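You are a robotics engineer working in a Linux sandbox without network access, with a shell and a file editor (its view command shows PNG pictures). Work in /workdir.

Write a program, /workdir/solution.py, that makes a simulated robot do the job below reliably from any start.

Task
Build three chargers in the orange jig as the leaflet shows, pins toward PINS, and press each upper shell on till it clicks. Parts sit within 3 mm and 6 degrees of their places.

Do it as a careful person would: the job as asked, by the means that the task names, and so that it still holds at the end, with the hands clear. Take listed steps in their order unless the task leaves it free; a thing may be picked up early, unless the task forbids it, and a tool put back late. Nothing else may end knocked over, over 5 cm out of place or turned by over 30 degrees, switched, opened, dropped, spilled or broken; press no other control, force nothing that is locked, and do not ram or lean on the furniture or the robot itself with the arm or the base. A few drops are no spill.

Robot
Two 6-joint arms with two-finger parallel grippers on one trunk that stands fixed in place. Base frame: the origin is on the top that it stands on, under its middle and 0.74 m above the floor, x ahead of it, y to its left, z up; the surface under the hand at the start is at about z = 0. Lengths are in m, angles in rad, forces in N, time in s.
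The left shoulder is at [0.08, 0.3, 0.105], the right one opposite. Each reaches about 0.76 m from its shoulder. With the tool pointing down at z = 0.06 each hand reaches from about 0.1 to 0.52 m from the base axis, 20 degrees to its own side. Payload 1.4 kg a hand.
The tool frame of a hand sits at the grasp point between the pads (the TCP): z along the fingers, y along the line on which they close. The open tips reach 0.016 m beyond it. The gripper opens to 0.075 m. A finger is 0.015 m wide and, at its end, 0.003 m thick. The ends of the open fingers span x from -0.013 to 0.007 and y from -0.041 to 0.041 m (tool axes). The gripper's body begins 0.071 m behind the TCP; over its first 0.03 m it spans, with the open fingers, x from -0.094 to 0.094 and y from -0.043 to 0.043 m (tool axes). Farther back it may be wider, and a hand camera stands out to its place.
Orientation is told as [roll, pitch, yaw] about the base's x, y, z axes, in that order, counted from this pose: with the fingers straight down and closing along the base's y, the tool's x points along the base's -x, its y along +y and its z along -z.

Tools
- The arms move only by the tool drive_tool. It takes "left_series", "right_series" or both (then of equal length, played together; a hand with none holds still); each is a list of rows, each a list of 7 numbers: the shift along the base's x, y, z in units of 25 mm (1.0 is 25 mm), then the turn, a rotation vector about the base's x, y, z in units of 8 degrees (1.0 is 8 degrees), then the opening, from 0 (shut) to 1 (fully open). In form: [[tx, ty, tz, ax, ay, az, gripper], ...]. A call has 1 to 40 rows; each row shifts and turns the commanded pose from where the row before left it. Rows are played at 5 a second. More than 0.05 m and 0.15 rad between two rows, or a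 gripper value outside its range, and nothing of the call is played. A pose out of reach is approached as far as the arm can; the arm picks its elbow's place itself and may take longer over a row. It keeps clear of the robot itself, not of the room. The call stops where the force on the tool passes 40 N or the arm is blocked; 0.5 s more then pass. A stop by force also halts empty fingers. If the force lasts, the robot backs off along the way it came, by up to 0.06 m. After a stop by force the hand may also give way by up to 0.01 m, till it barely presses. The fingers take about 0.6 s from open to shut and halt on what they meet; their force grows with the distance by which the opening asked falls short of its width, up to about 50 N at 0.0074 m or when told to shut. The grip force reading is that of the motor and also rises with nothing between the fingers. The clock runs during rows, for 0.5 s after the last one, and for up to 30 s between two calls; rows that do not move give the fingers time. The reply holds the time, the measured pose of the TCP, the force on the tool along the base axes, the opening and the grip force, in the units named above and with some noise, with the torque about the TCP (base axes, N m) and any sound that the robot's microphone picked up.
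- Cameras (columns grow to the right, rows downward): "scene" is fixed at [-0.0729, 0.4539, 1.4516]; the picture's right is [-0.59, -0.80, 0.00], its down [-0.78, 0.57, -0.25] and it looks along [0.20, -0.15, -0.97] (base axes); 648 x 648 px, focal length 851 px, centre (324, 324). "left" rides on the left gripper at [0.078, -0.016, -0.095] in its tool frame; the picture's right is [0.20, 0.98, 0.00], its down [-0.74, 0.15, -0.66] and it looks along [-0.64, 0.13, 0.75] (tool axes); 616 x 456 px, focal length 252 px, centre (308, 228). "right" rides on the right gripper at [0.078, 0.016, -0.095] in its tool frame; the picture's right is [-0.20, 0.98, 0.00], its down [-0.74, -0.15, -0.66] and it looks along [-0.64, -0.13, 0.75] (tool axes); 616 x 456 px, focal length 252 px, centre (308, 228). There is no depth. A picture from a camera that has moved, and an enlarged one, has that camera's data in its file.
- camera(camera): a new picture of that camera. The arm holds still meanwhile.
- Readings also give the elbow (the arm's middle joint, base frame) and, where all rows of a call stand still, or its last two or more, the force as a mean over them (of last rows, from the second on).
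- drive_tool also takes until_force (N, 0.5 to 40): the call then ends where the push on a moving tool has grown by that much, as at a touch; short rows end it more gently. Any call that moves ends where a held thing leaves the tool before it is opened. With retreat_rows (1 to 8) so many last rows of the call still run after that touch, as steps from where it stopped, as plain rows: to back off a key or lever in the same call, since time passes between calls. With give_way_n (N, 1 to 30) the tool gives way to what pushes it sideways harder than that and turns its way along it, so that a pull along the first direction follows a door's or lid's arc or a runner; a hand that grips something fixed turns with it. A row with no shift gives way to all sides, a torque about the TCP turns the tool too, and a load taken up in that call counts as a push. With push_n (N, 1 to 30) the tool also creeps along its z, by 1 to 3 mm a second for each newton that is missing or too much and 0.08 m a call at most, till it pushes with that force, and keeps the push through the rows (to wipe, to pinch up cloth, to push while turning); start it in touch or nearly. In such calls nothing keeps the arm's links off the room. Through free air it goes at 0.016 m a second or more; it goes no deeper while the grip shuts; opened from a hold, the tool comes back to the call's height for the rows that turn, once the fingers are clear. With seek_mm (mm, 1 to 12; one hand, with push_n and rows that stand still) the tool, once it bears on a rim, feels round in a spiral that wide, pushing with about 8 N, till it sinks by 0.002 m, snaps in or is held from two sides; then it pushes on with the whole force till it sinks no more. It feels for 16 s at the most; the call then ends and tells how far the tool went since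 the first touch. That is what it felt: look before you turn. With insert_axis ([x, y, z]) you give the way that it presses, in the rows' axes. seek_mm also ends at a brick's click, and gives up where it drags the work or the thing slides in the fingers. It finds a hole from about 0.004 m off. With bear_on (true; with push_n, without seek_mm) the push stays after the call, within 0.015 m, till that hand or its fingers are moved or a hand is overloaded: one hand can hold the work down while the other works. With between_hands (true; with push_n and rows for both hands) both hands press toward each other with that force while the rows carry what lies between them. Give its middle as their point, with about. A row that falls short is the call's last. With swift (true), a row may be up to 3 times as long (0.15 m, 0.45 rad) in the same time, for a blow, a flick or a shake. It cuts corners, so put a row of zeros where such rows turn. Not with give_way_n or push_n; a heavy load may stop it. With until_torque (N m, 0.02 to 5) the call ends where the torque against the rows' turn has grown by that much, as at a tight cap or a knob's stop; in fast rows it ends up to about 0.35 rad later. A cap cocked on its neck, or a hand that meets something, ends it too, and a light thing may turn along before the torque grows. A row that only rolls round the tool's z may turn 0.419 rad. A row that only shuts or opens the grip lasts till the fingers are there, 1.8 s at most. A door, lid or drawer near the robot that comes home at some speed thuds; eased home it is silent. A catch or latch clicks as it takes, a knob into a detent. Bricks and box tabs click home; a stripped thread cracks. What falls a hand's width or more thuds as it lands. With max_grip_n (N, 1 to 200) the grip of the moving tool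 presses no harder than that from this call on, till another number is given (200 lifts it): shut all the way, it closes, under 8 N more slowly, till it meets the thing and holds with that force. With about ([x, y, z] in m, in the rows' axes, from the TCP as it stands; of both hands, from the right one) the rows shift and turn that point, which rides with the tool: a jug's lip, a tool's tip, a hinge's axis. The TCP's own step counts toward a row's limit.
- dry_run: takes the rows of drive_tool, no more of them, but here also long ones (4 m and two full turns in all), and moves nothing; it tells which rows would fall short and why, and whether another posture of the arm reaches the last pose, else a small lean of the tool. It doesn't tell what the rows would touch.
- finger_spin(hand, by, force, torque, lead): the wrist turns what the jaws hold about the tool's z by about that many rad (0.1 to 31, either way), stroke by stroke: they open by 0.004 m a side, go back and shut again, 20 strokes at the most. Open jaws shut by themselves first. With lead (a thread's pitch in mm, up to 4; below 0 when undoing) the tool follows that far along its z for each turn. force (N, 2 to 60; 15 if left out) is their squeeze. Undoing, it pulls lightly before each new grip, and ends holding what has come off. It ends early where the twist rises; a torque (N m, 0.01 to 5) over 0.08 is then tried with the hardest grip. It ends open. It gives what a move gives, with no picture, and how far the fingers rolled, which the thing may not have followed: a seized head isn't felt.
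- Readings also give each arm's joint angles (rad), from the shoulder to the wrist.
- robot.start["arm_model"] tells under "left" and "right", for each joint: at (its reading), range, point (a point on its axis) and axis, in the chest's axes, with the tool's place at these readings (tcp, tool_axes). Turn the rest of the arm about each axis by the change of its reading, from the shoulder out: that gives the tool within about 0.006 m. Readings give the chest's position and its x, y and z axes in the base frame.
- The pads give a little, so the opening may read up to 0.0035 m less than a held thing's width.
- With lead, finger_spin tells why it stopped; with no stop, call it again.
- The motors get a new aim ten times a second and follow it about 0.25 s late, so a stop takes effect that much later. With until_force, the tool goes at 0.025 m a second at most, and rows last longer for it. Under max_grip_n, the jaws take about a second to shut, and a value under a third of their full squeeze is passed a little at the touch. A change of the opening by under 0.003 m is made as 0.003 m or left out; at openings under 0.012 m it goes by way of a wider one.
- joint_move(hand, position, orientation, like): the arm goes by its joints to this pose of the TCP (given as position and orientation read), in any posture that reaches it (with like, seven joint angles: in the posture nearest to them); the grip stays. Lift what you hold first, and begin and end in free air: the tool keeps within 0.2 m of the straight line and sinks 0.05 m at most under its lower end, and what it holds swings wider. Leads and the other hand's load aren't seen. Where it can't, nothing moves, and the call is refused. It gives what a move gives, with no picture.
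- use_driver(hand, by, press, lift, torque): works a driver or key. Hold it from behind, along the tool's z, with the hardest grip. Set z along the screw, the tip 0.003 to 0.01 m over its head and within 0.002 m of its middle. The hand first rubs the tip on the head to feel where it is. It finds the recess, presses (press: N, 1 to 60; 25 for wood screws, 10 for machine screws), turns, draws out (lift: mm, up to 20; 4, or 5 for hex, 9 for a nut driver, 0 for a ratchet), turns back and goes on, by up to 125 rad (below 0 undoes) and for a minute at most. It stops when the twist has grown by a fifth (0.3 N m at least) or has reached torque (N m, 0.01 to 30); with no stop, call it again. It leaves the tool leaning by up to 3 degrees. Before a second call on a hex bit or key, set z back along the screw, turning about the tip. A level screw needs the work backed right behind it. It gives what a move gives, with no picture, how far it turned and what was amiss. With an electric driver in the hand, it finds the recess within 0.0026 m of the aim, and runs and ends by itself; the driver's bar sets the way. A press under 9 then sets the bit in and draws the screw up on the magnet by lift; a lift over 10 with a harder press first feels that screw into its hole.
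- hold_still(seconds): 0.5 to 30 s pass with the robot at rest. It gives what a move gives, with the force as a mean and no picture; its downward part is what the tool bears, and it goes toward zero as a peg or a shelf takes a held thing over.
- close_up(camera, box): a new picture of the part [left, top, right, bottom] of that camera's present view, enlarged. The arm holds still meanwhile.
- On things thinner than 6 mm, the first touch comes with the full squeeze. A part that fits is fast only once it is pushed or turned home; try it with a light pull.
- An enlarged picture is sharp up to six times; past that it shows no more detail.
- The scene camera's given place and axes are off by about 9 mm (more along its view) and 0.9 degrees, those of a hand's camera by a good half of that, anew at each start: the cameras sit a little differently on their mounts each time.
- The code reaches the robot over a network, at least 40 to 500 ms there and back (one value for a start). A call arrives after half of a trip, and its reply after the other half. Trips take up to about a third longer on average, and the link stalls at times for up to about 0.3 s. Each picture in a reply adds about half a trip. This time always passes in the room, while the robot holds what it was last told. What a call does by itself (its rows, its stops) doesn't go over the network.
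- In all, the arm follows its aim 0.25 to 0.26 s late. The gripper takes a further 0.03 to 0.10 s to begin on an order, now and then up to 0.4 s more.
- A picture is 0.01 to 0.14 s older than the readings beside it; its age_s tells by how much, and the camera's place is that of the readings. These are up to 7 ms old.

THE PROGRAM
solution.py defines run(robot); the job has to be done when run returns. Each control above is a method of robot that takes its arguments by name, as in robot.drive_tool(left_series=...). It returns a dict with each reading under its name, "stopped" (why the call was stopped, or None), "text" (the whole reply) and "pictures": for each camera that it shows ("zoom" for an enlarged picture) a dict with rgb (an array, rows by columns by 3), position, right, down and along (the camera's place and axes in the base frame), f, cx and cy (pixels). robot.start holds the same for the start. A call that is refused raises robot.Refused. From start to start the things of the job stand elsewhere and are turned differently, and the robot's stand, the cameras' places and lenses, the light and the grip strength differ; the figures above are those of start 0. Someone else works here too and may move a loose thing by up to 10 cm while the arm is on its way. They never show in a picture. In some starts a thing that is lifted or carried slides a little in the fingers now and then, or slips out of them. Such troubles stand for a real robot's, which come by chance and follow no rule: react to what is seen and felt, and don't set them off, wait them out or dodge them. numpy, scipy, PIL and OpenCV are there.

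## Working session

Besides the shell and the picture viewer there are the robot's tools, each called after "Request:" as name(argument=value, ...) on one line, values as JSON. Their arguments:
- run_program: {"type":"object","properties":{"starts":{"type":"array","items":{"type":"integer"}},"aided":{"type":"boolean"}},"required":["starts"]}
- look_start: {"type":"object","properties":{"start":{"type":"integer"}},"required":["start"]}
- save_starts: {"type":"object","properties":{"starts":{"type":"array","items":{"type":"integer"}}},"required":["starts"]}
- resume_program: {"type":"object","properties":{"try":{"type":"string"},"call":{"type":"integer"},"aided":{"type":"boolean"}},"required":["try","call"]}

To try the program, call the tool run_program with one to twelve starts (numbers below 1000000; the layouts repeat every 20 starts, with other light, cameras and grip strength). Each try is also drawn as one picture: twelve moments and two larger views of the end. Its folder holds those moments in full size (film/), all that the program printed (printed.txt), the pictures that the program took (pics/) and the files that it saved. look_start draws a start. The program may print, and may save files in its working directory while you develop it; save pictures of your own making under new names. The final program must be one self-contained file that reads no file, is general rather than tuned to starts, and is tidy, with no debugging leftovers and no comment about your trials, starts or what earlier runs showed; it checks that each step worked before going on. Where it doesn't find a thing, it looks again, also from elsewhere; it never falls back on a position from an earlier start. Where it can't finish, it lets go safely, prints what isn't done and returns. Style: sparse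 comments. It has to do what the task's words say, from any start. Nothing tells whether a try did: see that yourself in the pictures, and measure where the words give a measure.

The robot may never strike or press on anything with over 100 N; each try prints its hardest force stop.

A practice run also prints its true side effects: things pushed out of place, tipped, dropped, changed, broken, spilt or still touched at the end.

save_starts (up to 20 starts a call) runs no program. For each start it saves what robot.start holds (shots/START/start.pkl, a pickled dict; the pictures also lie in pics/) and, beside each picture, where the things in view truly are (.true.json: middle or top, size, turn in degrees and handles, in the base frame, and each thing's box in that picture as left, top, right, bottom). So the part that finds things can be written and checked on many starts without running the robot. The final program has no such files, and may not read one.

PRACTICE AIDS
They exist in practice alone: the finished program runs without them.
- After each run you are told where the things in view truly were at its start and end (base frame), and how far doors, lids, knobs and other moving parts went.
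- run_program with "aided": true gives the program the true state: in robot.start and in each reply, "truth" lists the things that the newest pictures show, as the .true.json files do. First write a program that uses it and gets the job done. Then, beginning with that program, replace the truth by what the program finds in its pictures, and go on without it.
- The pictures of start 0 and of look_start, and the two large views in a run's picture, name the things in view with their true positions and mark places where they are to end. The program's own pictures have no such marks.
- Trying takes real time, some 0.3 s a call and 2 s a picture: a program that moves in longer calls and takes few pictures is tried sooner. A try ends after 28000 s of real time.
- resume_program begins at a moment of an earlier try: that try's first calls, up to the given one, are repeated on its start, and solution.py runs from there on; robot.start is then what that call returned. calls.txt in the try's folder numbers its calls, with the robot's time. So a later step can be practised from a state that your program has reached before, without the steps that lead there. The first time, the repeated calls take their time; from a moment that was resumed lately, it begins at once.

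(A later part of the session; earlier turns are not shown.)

```bash
cd /workdir && sed -n 1300,1470p runs/036_start134/log.txt | grep -v unlike | cut -c1-200
```

```text
 670   1320   bay 2 upper shell off -1.8 1.0 3.7 5 3 0 grip 2.3 -0.1 -0.2 -8 -178 3
 670   1320   SEATED True -1.8 1.0 3.7 5 3 0
 670   1320 RELEASE right
 671   1322    r open 53.1 -> 53.7 0.1
 672   1324    r move6 111111 at [301.1  76.   69.5] miss -1.0 -1.0 0.6 -1 1 -0 | dq [ 0. -5.  7.  0. -0.  1.] sag [ 0.  4. -7. -5. -2.  3.] F [-2.1, -2.7, -0.9] w 53.7
 672   1324 CONFIRM right 2 upper shell[302.76  75.12  26.43]
 673   1325     fit #673 jig 0.90/295 at [304.25 152.01  12.55] d 0.2 0.0 0.5 1 0 0
 673   1325   bay 2 upper shell off -1.8 1.0 3.7 5 3 0
 673   1325     fit #673 upper shell 1.00/192 at [304.38  74.11  22.73] d -0.1 0.0 0.0 1 -1 6
 673   1325   CONFIRMED -0.1 0.0 0.0 1 -1 6
 673   1325 CLOSE right 2 
 674   1327    r move1 111111 at [302.6  74.7  71.7] miss -0.9 -0.7 -0.4 -4 4 -4 | dq [ 0.  2. -2.  6. -1.  4.] sag [ 0.  5. -7. -3. -3.  5.] F [-4.9, -9.2, -3.3] w 53.7
 675   1329    r open 0 -> 0.0 40.2
 676   1330    r move0 010011 at [302.2  74.3  67.5] miss -0.1 0.0 -4.0 -9 7 -2 | dq [ 0. 14. -8.  6.  0.  2.] sag [ 0. 10. -7. -3. -3.  5.] F [-0.5, -0.3, 1.2] w 0.0
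 677   1331    r move0 010001 at [302.   73.9  64.4] miss -0.0 0.3 -0.9 -4 1 -2 | dq [ 1.  6. -6.  4.  2.  2.] sag [ 0. 12. -7. -3. -3.  6.] F [0.2, -0.1, 1.2] w 0.0
 678   1334   TEXT ['heard: snap'] None
 679   1337 PRESSED True [301.45  74.18  71.02]
 680   1339    r open 46.1 -> 46.6 0.1
 680   1339 CONFIRM right 2 upper shell[304.52  74.08  22.68]
 681   1340     fit #681 jig 0.88/301 at [304.01 151.87  12.23] d 0.0 -0.1 0.2 0 2 0
 681   1340   bay 2 upper shell off 0.0 0.0 0.0 0 0 0
 681   1340     fit #681 upper shell 0.99/187 at [304.24  74.38  22.22] d -0.3 0.3 -0.5 3 3 5
 681   1340   CONFIRMED -0.3 0.3 -0.5 3 3 5
 681   1340 STOCK upper shell
 681   1340 PICK left upper shell[ 258.03 -103.08    4.  ] 
 683   1350    r move41 111111 at [ 179.5 -444.2  137.5] miss -1.0 2.2 -2.5 3 6 -3 | dq [ 4. -3. 14. -4.  2.  7.] sag [ 2. 11. -2. -4. -2.  8.] F [2.3, -1.2, 0.3] w 46.6
 684   1351    l open 62.1 -> 62.0 0.0
 686   1364    l move48 111111 at [ 256.4 -103.3   54.7] miss -1.0 0.1 -2.1 7 -6 0 | dq [ 5.  1.  6. -3.  9.  5.] sag [ -3.  -8.  18. -12.  -0.  -4.] F [0.8, -2.2, 1.6] w 62.0
 687   1365     best #687 upper shell 0.96/187 at [ 259.09 -105.16    6.82] d 1.0 -2.1 2.8 -14 0 -2
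 687   1365     fit #687 upper shell 0.88/177 at [ 259.09 -105.18    6.8 ] d 1.0 -2.2 2.8 0 24 3140
 688   1369    l move7 111111 at [ 257.1 -106.    37.7] miss -1.2 1.5 -14.1 19 -0 1 | dq [  4.  17.  26. -25.   9.   4.] sag [ -1.  -2.  24. -18.   3.  -2.] F [2.5, -3.6, 7.9] w 62.0
 689   1370    l move0 001100 at [ 258.  -105.2   36.9] miss -2.0 1.1 -13.4 18 8 -1 | dq [  3.  19.  20. -19.   2.   2.] sag [ -1.  -2.  29. -23.   3.  -2.] F [0.5, -2.7, 7.3] w 62.0
 690   1372    l move0 101111 at [ 256.7 -105.8   36.8] miss -1.2 1.9 -13.3 23 3 1 | dq [  3.  20.  18. -15.   8.   4.] sag [  0.  -2.  34. -28.   6.  -1.] F [2.5, -1.6, 8.4] w 62.0
 691   1373 PRINT the left arm fell short; trying again
 691   1373 RECOVER left
 692   1375    l open 70.0 -> 70.0 0.0
 692   1375 STOCK upper shell
 694   1388    l move51 111111 at [174. 441. 117.] miss 4.2 0.9 17.9 -8 -45 5 | dq [-19.  -8. -70.  53. -39. -13.] sag [ -8. -10.  13.  -7.  -5.  -8.] F [2.8, 1.0, 1.2] w 70.0
 695   1392    r move16 111111 at [ 215.5 -144.8  133.7] miss 0.2 -1.6 1.2 6 -7 3 | dq [ -4. -12.   5.  -2.   1.  -7.] sag [ 0.  7. -1. -5. -2.  6.] F [-1.1, -2.4, -2.1] w 46.6
 696   1393     best #696 upper shell 0.96/76 at [ 260.92 -104.08    4.26] d -1.8 -1.2 0.3 -9 -4 43
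 697   1395     best #697 upper shell 0.97/206 at [ 261.05 -104.06    3.97] d 0.1 0.0 -0.3 -3 1 -0
 697   1395     fit #697 upper shell 0.89/203 at [ 261.08 -104.03    3.89] d 0.2 0.0 -0.4 1 4 3141
 697   1395 SPOT [('upp', 261, -179, 4), ('upp', 261, -104, 4)]
 698   1396 PICK left upper shell[ 261.05 -104.06    4.  ] 
 699   1400    r move16 111111 at [ 179.2 -442.1  136.2] miss -0.6 0.1 -1.2 10 3 4 | dq [-4.  7.  1.  2. -4. -7.] sag [-1.  9. -0. -4. -3.  3.] F [3.5, -1.7, 1.8] w 46.6
 700   1402    l open 55.1 -> 55.0 0.0
 702   1414    l move50 111111 at [ 258.  -102.1   40.2] miss 0.2 -2.0 12.6 -21 -16 3 | dq [  3. -23. -10.   8.   5.   5.] sag [ -7. -16.  10.  -4.  -3.  -7.] F [1.2, -2.8, 1.4] w 55.0
 703   1415     best #703 upper shell 0.96/198 at [ 258.51 -104.79    4.88] d -2.6 -0.6 0.9 -11 2 -4
 703   1415     fit #703 upper shell 0.88/186 at [ 258.52 -104.79    4.83] d -2.6 -0.6 0.8 3 17 3137
 704   1417    l move3 111111 at [ 255.3 -103.    41.7] miss 0.3 -1.6 11.1 -26 -18 1 | dq [  3. -32.  11. -10.   5.   3.] sag [ -6. -21.  14.  -8.  -2.  -5.] F [0.5, -0.8, -0.4] w 55.0
 705   1419     best #705 upper shell 0.95/189 at [ 258.75 -104.56    4.82] d 0.4 -0.1 0.8 -10 4 -0
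 705   1419     fit #705 upper shell 0.88/179 at [ 258.77 -104.56    4.77] d 0.4 -0.1 0.8 5 16 3141
 706   1421    l move3 111111 at [ 254.9 -102.    38.3] miss 0.8 -2.3 14.5 -28 -14 -0 | dq [  1. -27. -10.   7.   1.   1.] sag [ -5. -26.  10.  -6.  -2.  -5.] F [1.9, -2.9, -0.4] w 55.0
 707   1423     best #707 upper shell 0.96/193 at [ 258.4  -104.59    4.63] d -0.2 -0.3 0.6 -9 3 0
 707   1423     fit #707 upper shell 0.88/182 at [ 258.43 -104.58    4.57] d -0.2 -0.3 0.6 -3 -14 -3141
 708   1424 PRINT the left arm fell short; trying again
 708   1424 RECOVER left
 709   1426    l open 63.0 -> 62.9 0.0
 709   1426 STOCK upper shell
 711   1439    l move50 111111 at [173.6 437.7 135.7] miss 5.0 4.5 -0.7 -9 15 -2 | dq [  8.  41. -26.   3.   6.   7.] sag [ -4. -10.   5.  -3.  -1.  -4.] F [2.6, 0.8, 1.0] w 62.9
 712   1444    r move16 111111 at [ 215.1 -146.7  132.8] miss 0.5 0.2 2.1 3 -15 0 | dq [  4. -10.  -1.  -2.   8.   4.] sag [ 1.  6. -1. -5. -0.  5.] F [-1.8, -2.2, -1.6] w 46.6
 713   1445     best #713 upper shell 0.96/76 at [ 260.34 -103.9     4.12] d -1.4 -6.9 0.1 -8 -2 43
 713   1446     best #713 upper shell 0.96/76 at [ 260.34 -103.9     4.13] d -1.7 -1.1 0.1 -8 -2 43
 714   1448     best #714 upper shell 0.96/202 at [ 260.37 -104.02    3.98] d 0.0 -0.1 -0.1 -5 2 -1
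 714   1448     fit #714 upper shell 0.88/199 at [ 260.41 -103.99    3.89] d 0.1 -0.1 -0.2 2 6 3141
 714   1448 SPOT [('upp', 261, -179, 4), ('upp', 260, -104, 4)]
 714   1448 PICK left upper shell[ 260.37 -104.02    4.  ] 
 715   1454    r move16 111111 at [ 177.8 -442.8  135.3] miss 0.7 0.8 -0.3 6 2 -2 | dq [ 3.  4. -2.  3. -2.  5.] sag [ 2.  7. -1. -4. -1.  7.] F [1.7, -1.7, 1.4] w 46.6
 715   1454    l open 62.1 -> 62.9 0.2
 717   1466    l move49 111111 at [ 255.1 -109.6   58.7] miss 2.7 5.4 -6.2 14 16 -4 | dq [-13.   4.  17.  -5.  -9. -17.] sag [-8. -9. 10. -5. -5. -9.] F [1.9, -3.3, 0.4] w 62.9
 718   1467     best #718 upper shell 0.96/190 at [ 258.86 -104.93    4.58] d -1.5 -0.8 0.6 -10 4 -2
 718   1467     fit #718 upper shell 0.88/180 at [ 258.87 -104.93    4.55] d -1.5 -0.8 0.6 6 16 3140
 719   1469    l move2 111111 at [ 259.3 -106.7   54.6] miss -3.3 1.9 -2.1 11 11 -2 | dq [ 3.  3.  4.  9. -5.  1.] sag [-7. -8. 11. -2. -6. -9.] F [-0.2, -0.7, 1.8] w 62.9
 720   1471     best #720 upper shell 0.96/184 at [ 259.97 -103.8     3.89] d 1.3 0.9 -0.1 -8 6 2
 720   1471     fit #720 upper shell 0.88/174 at [ 259.98 -103.8     3.86] d 1.3 0.9 -0.1 -9 -14 -3139
 721   1475    l move8 111111 at [ 258.8 -105.9   37.5] miss -1.4 1.8 -13.9 26 -1 1 | dq [  6.  21.  18. -16.  13.   5.] sag [-5. -3. 16. -7. -2. -7.] F [2.2, -4.1, 8.4] w 62.9
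 722   1477    l move0 001100 at [ 257.3 -106.5   37.1] miss 0.2 3.0 -13.6 27 15 3 | dq [-4. 29.  4. -2. -1. -1.] sag [-5. -3. 18. -8. -2. -7.] F [1.6, -2.9, 7.8] w 62.9
 723   1479    l move0 010011 at [ 257.3 -106.5   36.8] miss 0.1 2.6 -13.3 25 7 4 | dq [-1. 25. 10. -8.  5.  3.] sag [-5.  3. 18. -8.  0. -6.] F [-3.3, 8.7, 4.3] w 62.9
 724   1480    l move0 001111 at [ 256.5 -106.5   36.7] miss 0.6 3.3 -13.3 26 4 -1 | dq [ -1.  22.  14. -12.   8.  -4.] sag [ -5.   3.  23. -12.   3.  -8.] F [1.8, -3.7, 8.5] w 62.9
 725   1482 PRINT the left arm fell short; trying again
 725   1482 RECOVER left
 726   1484    l open 70.9 -> 70.8 0.0
 726   1484 STOCK upper shell
 728   1496    l move51 111111 at [173.8 442.3 116.4] miss 4.4 -0.4 18.4 -27 -30 13 | dq [-17.  12. -84.  72. -41.  -3.] sag [-14.  -5.   5.   0. -10. -10.] F [1.7, 0.4, 1.2] w 70.8
 729   1502    r move16 111111 at [ 217.2 -144.4  134.9] miss -0.0 -1.4 0.1 1 -8 -1 | dq [ -1. -10.   8.  -5.   5.  -0.] sag [ 1.  4.  1. -6.  1.  7.] F [-3.4, -4.0, -3.2] w 46.6
 730   1503     best #730 upper shell 0.96/78 at [ 260.59 -103.91    3.85] d -1.7 -0.9 -0.1 -8 -3 44
 731   1505     best #731 upper shell 0.97/206 at [ 260.52 -104.08    3.95] d -0.1 -0.2 0.1 -5 3 -1
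 731   1505     fit #731 upper shell 0.90/203 at [ 260.55 -104.07    3.89] d -0.0 -0.2 0.0 4 7 3141
 731   1505 SPOT [('upp', 261, -179, 4), ('upp', 261, -104, 4)]
 731   1505 PICK left upper shell[ 260.52 -104.08    4.  ] 
 732   1511    r move16 111111 at [ 178.3 -442.3  135. ] miss 0.2 0.3 0.0 8 -0 -0 | dq [-2.  5. -3.  4. -5. -2.] sag [ 1.  5.  0. -4. -1.  6.] F [1.8, -1.0, 1.2] w 46.6
 733   1512    l open 55.1 -> 55.0 0.1
 735   1523    l move50 111111 at [ 259.1 -101.3   39.6] miss -1.4 -2.7 13.1 -29 -2 4 | dq [  1. -25.  -9.   8. -11.   6.] sag [-13. -10.   1.   3. -14.  -8.] F [2.6, -1.6, 1.7] w 55.0
 736   1524     best #736 upper shell 0.96/197 at [ 258.66 -104.94    4.78] d -1.9 -0.8 0.8 -11 2 -3
 736   1524     fit #736 upper shell 0.88/185 at [ 258.68 -104.95    4.73] d -1.9 -0.8 0.7 3 18 3138
 737   1527 PRINT the left arm fell short; trying again
 737   1527 RECOVER left
 738   1528    l open 63.0 -> 62.9 0.1
 738   1528 STOCK upper shell
 740   1539    l move50 111111 at [170.8 435.7 137.8] miss 7.9 6.6 -2.7 -3 24 -6 | dq [ 22.  54. -29.  -8.  16.  15.] sag [-8. -5. -4.  0. -9. -3.] F [2.3, 1.1, 1.4] w 62.9
 741   1544    r move16 111111 at [ 213.4 -147.1  133.6] miss 2.4 0.3 1.3 0 -8 1 | dq [-2.  2. -9.  1.  5. -3.] sag [-0.  6. -3. -4.  1.  5.] F [-1.9, -1.8, -2.2] w 46.6
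 742   1545     best #742 upper shell 0.96/75 at [ 260.56 -101.8     4.05] d -1.4 -6.8 0.0 -8 -3 37
 742   1545     best #742 upper shell 0.96/75 at [ 260.55 -101.8     4.05] d -1.6 -1.3 0.0 -8 -3 37
 743   1548     best #743 upper shell 0.97/202 at [ 260.54 -101.93    3.93] d -0.0 -0.1 -0.1 -6 2 -0
 743   1548     fit #743 upper shell 0.90/197 at [ 260.58 -101.9     3.83] d 0.0 -0.1 -0.2 1 10 3141
 744   1548 SPOT [('upp', 261, -179, 4), ('upp', 261, -102, 4)]
 745   1549 PICK left upper shell[ 260.54 -101.93    4.  ] 
 746   1553    r move16 111111 at [ 178.2 -443.7  135.9] miss 0.3 1.7 -0.9 7 1 3 | dq [ 4.  1.  4.  1. -4.  1.] sag [ 1.  7. -1. -4. -1.  5.] F [1.8, -0.9, 1.2] w 46.6
 746   1553    l open 62.1 -> 62.9 0.0
 748   1565    l move49 111111 at [ 255.  -108.2   59. ] miss 2.9 6.2 -6.5 18 9 -2 | dq [-12.   2.  22.  -6.  -2. -14.] sag [-12.  -4.   1.  -2.  -9.  -8.] F [1.1, -2.3, 1.2] w 62.9
 749   1566     best #749 upper shell 0.96/190 at [ 258.61 -103.29    4.79] d -2.0 -1.3 0.8 -11 3 -4
 749   1566     fit #749 upper shell 0.88/180 at [ 258.62 -103.29    4.76] d -2.0 -1.3 0.8 4 18 3138
 750   1567    l move2 111111 at [ 255.6 -105.9   52.4] miss 0.1 2.8 0.2 11 4 -7 | dq [ -3.   1.  -3.  12.  -0. -10.] sag [-13.  -3.   0.   2.  -9. -11.] F [-0.8, -2.3, 1.5] w 62.9
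 751   1569     best #751 upper shell 0.96/184 at [ 259.75 -102.37    4.2 ] d 1.4 0.6 0.2 -10 5 2
 751   1569     fit #751 upper shell 0.88/175 at [ 259.76 -102.37    4.17] d 1.4 0.6 0.2 -8 -16 -3140
 752   1571    l move7 111111 at [ 259.4 -103.    27.2] miss -2.4 0.6 -3.6 12 5 -2 | dq [ 4.  9. -1.  5.  1.  2.] sag [-12.  -0.  -0.   4.  -9. -11.] F [-0.5, 0.1, 1.4] w 62.9
 753   1572    l move0 101100 at [ 255.2 -102.9   22.9] miss 1.7 0.7 0.7 1 1 0 | dq [-4.  2. -5.  4. -1. -4.] sag [-13.  -0.  -2.   6.  -9. -11.] F [3.0, -7.4, 0.1] w 62.9
 754   1574    l move0 100000 at [ 257.3 -101.4   22.7] miss -0.5 -0.7 0.2 -3 -2 -3 | dq [ 2. -2.  3. -4.  1. -1.] sag [-12.  -0.  -2.   6.  -9. -11.] F [-0.8, 1.8, -0.8] w 62.9
 755   1575    l move0 000111 at [ 256.  -102.9   22.9] miss 1.0 0.6 -0.1 1 1 2 | dq [-3.  1. -1.  1. -0. -1.] sag [-12.  -0.  -2.   6.  -9. -11.] F [-0.4, 1.5, -0.6] w 62.9
 756   1576    l move0 100000 at [ 256.3 -101.    23. ] miss 0.8 -1.4 -0.0 -5 -2 -2 | dq [-0.  1. -2. -5. -0. -3.] sag [-12.  -0.  -2.   6.  -9. -11.] F [-2.0, 4.1, -1.7] w 62.9
 757   1577    l move0 000101 at [ 256.6 -104.7   24.7] miss 0.5 2.5 -1.8 7 3 3 | dq [-3. -0.  8. -0.  1. -1.] sag [-12.  -0.  -2.   6.  -9. -11.] F [-0.5, 0.5, -0.6] w 62.9
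 758   1578    l move0 000111 at [ 255.2 -100.5   25.1] miss 1.6 -1.6 -0.5 -6 -6 -6 | dq [ -1.   1.   1. -11.   1.  -7.] sag [-12.  -0.  -2.   2.  -8. -14.] F [-1.4, 3.1, -2.0] w 62.9
 759   1579    l move0 001111 at [ 257.5 -103.7   24.5] miss -0.8 1.4 -1.0 4 5 1 | dq [-1. -1.  5.  1. -3.  0.] sag [-12.  -0.  -0.   2.  -9. -14.] F [-0.3, -1.8, -0.1] w 62.9
 760   1580    l move0 000101 at [ 255.5 -100.7   24.8] miss 1.2 -1.5 -0.3 -7 -4 -6 | dq [ -1.  -1.   2. -11.  -0.  -7.] sag [-12.  -0.  -0.  -1.  -9. -16.] F [-0.3, 2.3, -1.5] w 62.9
 761   1582    l open 0 -> 45.5 28.2
 762   1583     fit #762 upper shell 0.91/226 at [ 258.14 -101.03    5.13] d -1.6 -0.2 0.4 -10 4 -5
 762   1583 INSERT left 0
 763   1595    l move30 111111 OFF -4.9 -1.1 24.8 -4 3 -6 miss 4.8 1.0 1.3 4 -3 6 F [1.8, 0.2, 1.2]
 764   1597     fit #764 jig 0.77/238 at [304.   153.26  10.22] d -0.0 1.3 -1.8 6 3 2
 764   1597     fit #764 upper shell 0.89/201 at [299.73 227.29  49.32] d -0.0 -0.1 0.1 -5 1 0
 764   1597   bay 0 upper shell off -4.6 -2.2 26.5 -10 -2 -8 grip 2.6 -0.0 -1.4 -11 -180 -4
 765   1599    l move1 111111 OFF -3.1 -0.8 25.1 0 7 -4 miss 2.9 0.8 1.0 -0 -7 4 F [-2.5, 0.6, -2.0]
```

```bash
cd /workdir && cat src/d_arm.py
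```

```text
# ---------------------------------------------------------------- the arms

class Chain:
    """An arm's kinematics, from the model that the robot gives at the start."""

    JOINTS = [0, 1, 3, 4, 5, 6]
    WEIGHTS = np.array([1, 1, 1, 200, 200, 200])

    def __init__(self, model, chest):
        self.rest = np.array(model["at"])[self.JOINTS]
        self.low, self.high = np.array(model["range"])[self.JOINTS].T
        self.points = put(chest, np.array(model["point"])[self.JOINTS] * 1000)
        self.axes = unit(np.array(model["axis"])[self.JOINTS]) @ chest[:3, :3].T
        self.tool = chest @ frame(model["tcp"], model["tool_axes"])

    def forward(self, q):
        """The tool's pose, and how each joint shifts and turns it."""
        T, spots = np.eye(4), []
        for point, axis, angle in zip(self.points, self.axes, q - self.rest):
            spots.append((put(T, point), T[:3, :3] @ axis))
            step = pose(turn=axis * angle)
            step[:3, 3] = point - step[:3, :3] @ point
            T = T @ step
        T = T @ self.tool
        points, axes = np.array(spots).transpose(1, 0, 2)
        return T, np.vstack([np.cross(axes, T[:3, 3] - points).T, axes.T])

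    def solve(self, goal, q, offset=0):
        """Joint angles for a tool pose, and by how much they miss it; the joints truly stand `offset` further."""
        for _ in range(25):
            T, J = self.forward(q + offset)
            miss = shift_between(T, goal) * self.WEIGHTS
            if np.linalg.norm(miss) < 0.01:
                break
            J = J * self.WEIGHTS[:, None]
            step = np.linalg.solve(J.T @ J + 30 * np.eye(6), J.T @ miss)
            q = np.clip(q + step / max(1, 2.5 * np.abs(step).max()), self.low, self.high)
        return q, np.linalg.norm(miss)


class Arm:
    """Moves a hand to true poses, learning how its readings err and how its joints trail their aim."""

    # Errors of the readings: the base's shift, the tool's shift, the joints' offsets, the joints' play.
    DOUBT = np.r_[12, 12, 1.5, 2, 2, 2, 0.025, 0.015, 0.02, 0.04, 0.04, 0.04, 0.003, 0.002, 0.002, 0.003, 0.003, 0.003]
    FRICTION = np.array([4, 11, 7, 5, 6, 6]) / 1000
    SCATTER = np.array([1.3, 2.8, 3.2, 2.8, 2, 2]) / 1000
    TRAVEL, SQUEEZE = 80, 32

    def __init__(self, robot, name):
        self.robot, self.name = robot, name
        start = robot.start
        self.chain = Chain(start["arm_model"][name], frame(start["chest position"], start["chest axes"]))
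        self.base = self.chain.points[0] * [1, 1, 0]
        self.error, self.doubt = np.zeros(18), np.diag(self.DOUBT ** 2)
        self.sag = self.sag_aloft = np.zeros(6)
        self.friction = self.FRICTION
        self.q = self.q_seen = self.chain.rest
        self.held = self.hold = self.grip = None
        self.clicked, self.clear = False, {}
        self.take(start)
        self.aim, self.opening = self.q, min(self.width, 75)
        self.mount = inv(self.read) @ View(start["pictures"][name]).told

    def call(self, control, **arguments):
        try:
            return getattr(self.robot, control)(**arguments)
        except self.robot.Refused as refusal:
            raise Trouble(f"{control} was refused: {refusal}") from refusal

    def take(self, reply):
        self.reply = reply
        turn = Rot.from_euler("xyz", reply[self.name + "_orientation"]).as_rotvec()
        self.read = pose(np.array(reply[self.name + "_position"]) * 1000, turn) @ FINGERS_DOWN
        self.q = self.chain.solve(self.read, np.array(reply[self.name + "_joint angles"])[Chain.JOINTS])[0]
        self.width = reply[self.name + "_width"] * 1000
        self.clicked |= any(line.startswith("heard") and ("snap" in line or "click" in line)
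                            for line in reply.get("text", "").splitlines())
        if self.held:
            self.held.at = self.tool() @ self.grip

    def holds(self):
        return self.held is not None and -4 < self.width - self.held.kind.width < 2

    def regrip(self, at, play=(20, 1.2, 20, 0.03, 1, 0.015)):
        """Notes where the held part is, as far as the fingers, which keep it square, allow for that."""
        off = twist(self.hold @ inv(self.tool()) @ at).clip(np.negative(play), play)
        self.grip = inv(self.hold) @ pose(off[:3], off[3:])
        self.held.at = self.tool() @ self.grip

    def tool(self, change=0):
        e = self.error + change
        return pose(e[:3]) @ self.chain.forward(self.q + e[6:12] + e[12:])[0] @ pose(e[3:6])

    def joints_for(self, goal, near=None):
        e = self.error
        if near is None:
            near = np.array([-self.bearing(goal), 0.5, 1.3, 1.3, np.pi / 2, 0])
        return self.chain.solve(pose(-e[:3]) @ goal @ pose(-e[3:6]), near, e[6:12] + e[12:])

    def bearing(self, T):
        return np.arctan2(T[1, 3] - self.base[1], T[0, 3] - self.base[0])

    def reaches(self, goal):
        """Whether the hand gets to a pose with some room to spare, and to travel height over it."""
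        outward = np.array([np.cos(self.bearing(goal)), np.sin(self.bearing(goal)), 0])
        inner, aloft = pose(-12 * outward) @ goal, raised(goal, self.TRAVEL - goal[2, 3])
        for T in (pose(15 * outward) @ goal, inner, aloft):
            q, miss = self.joints_for(T)
            if miss > 0.5 or (np.minimum(q - self.chain.low, self.chain.high - q) < 0.06).any():
                return False
        if apart(goal, pose(self.base)) > 290 and goal[0, 3] > 210:
            return True
        key = np.rint(goal[:3] * [10, 10, 10, 0.2]).astype(int).tobytes()
        if key not in self.clear:
            path = self.line(aloft, 120) + [self.joints_for(inner)[0]]
            reply = self.call("dry_run", **{self.name + "_series": self.rows(path, split=False)})
            self.clear[key] = "robot's body" not in reply["text"]
        return self.clear[key]

    def learn(self, thing_at, fit, ways=slice(6)):
        """Corrects the readings by a thing of known pose that was fitted from the present camera pose."""
        in_tool = inv(self.tool()) @ fit.at
        miss = lambda change: twist(inv(self.tool(change) @ in_tool) @ thing_at)[ways]
        noise = (fit.doubt + np.diag([0.1, 0.1, 0.1, 0.001, 0.001, 0.001]) ** 2)[ways, ways]
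        change = np.zeros(18)
        for _ in range(2):
            H = slopes(lambda d: miss(change + d), 18)
            gain = self.doubt @ H.T @ np.linalg.inv(H @ self.doubt @ H.T + noise)
            change = gain @ (H @ change - miss(change))
        self.error, self.doubt = self.error + change, self.doubt - gain @ H @ self.doubt

    def picture(self, focus=None):
        """A view through the hand's camera, enlarged on the points given."""
        kept = np.r_[np.ones(12), 0.8 * np.exp(-np.abs(self.q - self.q_seen).max() / 0.2) * np.ones(6)]
        self.error, self.q_seen = kept * self.error, self.q
        self.doubt = self.doubt * np.outer(kept, kept) + np.diag((1.0002 - kept ** 2) * self.DOUBT ** 2)
        if focus is None:
            raw = self.call("camera", camera=self.name)["pictures"][self.name]
        else:
            whole = View(self.robot.start["pictures"][self.name], self.tool() @ self.mount)
            uv = whole.project(focus)
            half = whole.size / 2 * np.clip(((np.ptp(uv, axis=0) + 30) / whole.size).max(), 0.4, 1)
            middle = np.clip((uv.min(0) + uv.max(0)) / 2, half, whole.size - half)
            corners = [int(round(v)) for v in np.r_[middle - half, middle + half]]
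            raw = self.call("close_up", camera=self.name, box=corners)["pictures"]["zoom"]
        return View(raw, self.tool() @ self.mount, [Thing(finger_shape(self.width), self.tool())])

    def calibrate(self):
        """Finds how the camera sits on the hand from the outline of the fingers; tells whether they showed well."""
        for opening, shift in ((75, 6), (30, 1), (75, 0.5)):
            self.open(opening)
            view = self.picture(put(self.tool(), box((7, -20), (-48, 48), (FINGERTIP, -25))))
            fingers = view.things[0]
            steps = span(2.5 * shift, 1.5)
            shifts = box(steps, steps, [0])
            groups = [np.array([pose(view.camera[:3, :3] @ np.add(s, (0, 0, z))) @ fingers.at for s in shifts])
                      for z in span(2 * shift, 3)]
            fit = view.best_fit(fingers, groups, [shift] * 3 + [0.004] * 3, blur=3)
            if fit.share < 0.65:
                return False
            self.mount = inv(fit.at) @ view.camera
        return True

    def rows(self, path, split=True):
        """The rows that take the aim through joint angles."""
        rows, last = [], self.chain.forward(self.aim)[0]
        for q in path:
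            T = self.chain.forward(q)[0]
            step = shift_between(last, T)
            parts = 1 + split * int(max(np.linalg.norm(step[:3]) / 45, np.linalg.norm(step[3:]) / 0.14))
            rows += [np.r_[step[:3] / 25 / parts, np.degrees(step[3:]) / 8 / parts, self.opening / 75].tolist()] * parts
            last = T
        return rows

    def play(self, path, opening=None, lag=40, **options):
        """Drives the aim through joint angles and then sets the fingers; the hand may end `lag` off its aim."""
        path = np.clip(path, self.chain.low + 0.01, self.chain.high - 0.01)
        rows = self.rows(path)
        self.aim, self.opening = path[-1], self.opening if opening is None else opening
        rows.append([0] * 6 + [self.opening / 75])
        short = False
        for first in range(0, len(rows), 40):
            self.take(self.call("drive_tool", **{self.name + "_series": rows[first:first + 40]}, **options))
            short |= "out of reach" in self.reply["text"]
            if self.reply["stopped"]:
                self.aim = self.q
                raise Trouble(f"the {self.name} arm {self.reply['stopped']}")
        off = np.linalg.norm(shift_between(self.read, self.chain.forward(self.aim)[0]) * Chain.WEIGHTS)
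        if short or off > lag:
            self.aim = self.q + self.sag
        if off > lag:
            raise Trouble(f"the {self.name} arm fell short")

    def reach_for(self, q, joints=True, via=(), free=True):
        """Moves the chosen joints to q, aiming beyond it by their friction."""
        start = self.q
        way = np.sign(q - (via[-1] if len(via) else start)) * joints
        aim = np.where(joints, q + self.sag + way * self.friction, start + self.sag)
        self.play([v + self.sag for v in via] + [aim], lag=25 if free else 45)
        if free:
            short = np.clip((q - self.q) * joints, -0.015, 0.015)
            self.sag = np.clip(self.sag + 0.35 * short, -0.04, 0.04)
            self.friction = np.clip(self.friction + 0.1 * way * short, 0.4 * self.FRICTION, 2.5 * self.FRICTION)

    def line(self, goal, speed, start=None):
        """Joint angles on the way to a pose, swinging round the arm's base; `speed` is in mm a row."""
        q = self.q if start is None else start
        ends = [self.chain.forward(j)[0] for j in (q, self.joints_for(goal)[0])]
        bearings = [self.bearing(T) for T in ends]
        A, B = [flat(0, 0, 0, -b) @ pose(-self.base) @ T for b, T in zip(bearings, ends)]
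        step, swing = shift_between(A, B), bearings[1] - bearings[0]
        yaws = [yaw_of(T @ FINGERS_DOWN) for T in (A, B)]
        lean = twist(inv(flat(0, 0, 0, -yaws[0]) @ A) @ flat(0, 0, 0, -yaws[1]) @ B)[3:]
        length = np.linalg.norm(np.r_[step[:3], swing * max(A[0, 3], B[0, 3]), 250 * np.diff(yaws), 250 * lean])
        path = []
        for t in np.linspace(0, 1, int(1.3 * length / speed) + 2)[1:]:
            t = t - 0.6 * np.sin(2 * np.pi * t) / (2 * np.pi)
            T = flat(0, 0, 0, t * (yaws[1] - yaws[0])) @ A @ pose(turn=t * lean)
            T[:3, 3] = A[:3, 3] + t * step[:3]
            q = self.chain.solve(flat(*self.base, bearings[0] + t * swing) @ T, q)[0]
            path.append(q)
        return path

    def go(self, goal, speed=6, free=True):
        path = self.line(goal, speed)
        self.reach_for(path[-1], via=path[:-1], free=free)

    def travel(self, goal):
        """Goes up to travel height, across, and down to the goal."""
        path = [self.q]
        if self.tool()[2, 3] < self.TRAVEL - 5:
            path += self.line(raised(self.tool(), self.TRAVEL - self.tool()[2, 3]), 14)
        path += self.line(raised(goal, max(0, self.TRAVEL - goal[2, 3])), 28, path[-1])
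        if goal[2, 3] < self.TRAVEL:
            path += self.line(goal, 12, path[-1])
        self.reach_for(path[-1], via=path[1:-1])
        self.sag_aloft = self.sag

    def miss(self, goal, point):
        return shift_between(self.tool() @ point, goal @ point)

    def nudge(self, goal, point, weights, free=True):
        """A small step toward a pose, by those joints that promise the least error at `point` of the tool."""
        if np.linalg.norm(self.miss(goal, point) * [1, 1, 1, 100, 100, 100]) > 20:
            return self.go(goal, free=free)
        T, J = self.chain.forward(self.q)
        J[:3] += np.cross(J[3:].T, T[:3, :3] @ point[:3, 3]).T
        J, miss = J * np.array(weights)[:, None], self.miss(goal, point) * weights
        options = []
        for joints in np.array(list(itertools.product((False, True), repeat=6)))[1:]:
            step = np.linalg.lstsq(J * joints, miss, rcond=None)[0]
            scatter = np.square(J * joints * self.SCATTER).sum()
            options.append((np.square(J @ step - miss).sum() + scatter, step, joints))
        _, step, joints = min(options, key=lambda option: option[0])
        rest = shift_between(self.tool(np.pad(step, 6)) @ point, goal @ point) * weights
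        self.reach_for(self.q + step + np.linalg.lstsq(J * joints, rest, rcond=None)[0], joints, free=free)

    def settle(self, goal, point, weights, tries=6, free=True):
        """Nudges till the weighted error is under one."""
        for _ in range(tries):
            if np.linalg.norm(self.miss(goal, point) * weights) < 1:
                break
            self.nudge(goal, point, weights, free)

    def creep(self, goal, point, weights):
        """Goes down to a pose in short steps, each corrected sideways, unless something holds the hand up."""
        depth = max(0, -self.miss(goal, point)[2])
        for height in np.linspace(depth, 0, int(depth / 3.2) + 2)[1:]:
            self.nudge(raised(goal, height), point, weights * [1, 1, 2, 2, 2, 1], free=False)
            if self.miss(raised(goal, height), point)[2] < -6:
                break

    def press(self, force):
        """Pushes down, harder step by step, till it clicks or the push reaches `force`, and lifts off."""
        top = self.chain.forward(self.aim)[0]
        below = lambda depth: self.chain.solve(raised(top, -depth), self.aim)[0]
        for depth in range(20, 100, 6):
            self.play([below(depth)] * 3, lag=150)
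            if self.clicked or self.reply[self.name + "_force"][2] > force:
                break
        self.play([below(d) for d in np.linspace(depth, -12, 8)])

    def open(self, opening):
        if abs(opening - self.opening) > 1:
            self.play([self.q + self.sag], opening, max_grip_n=self.SQUEEZE)
```

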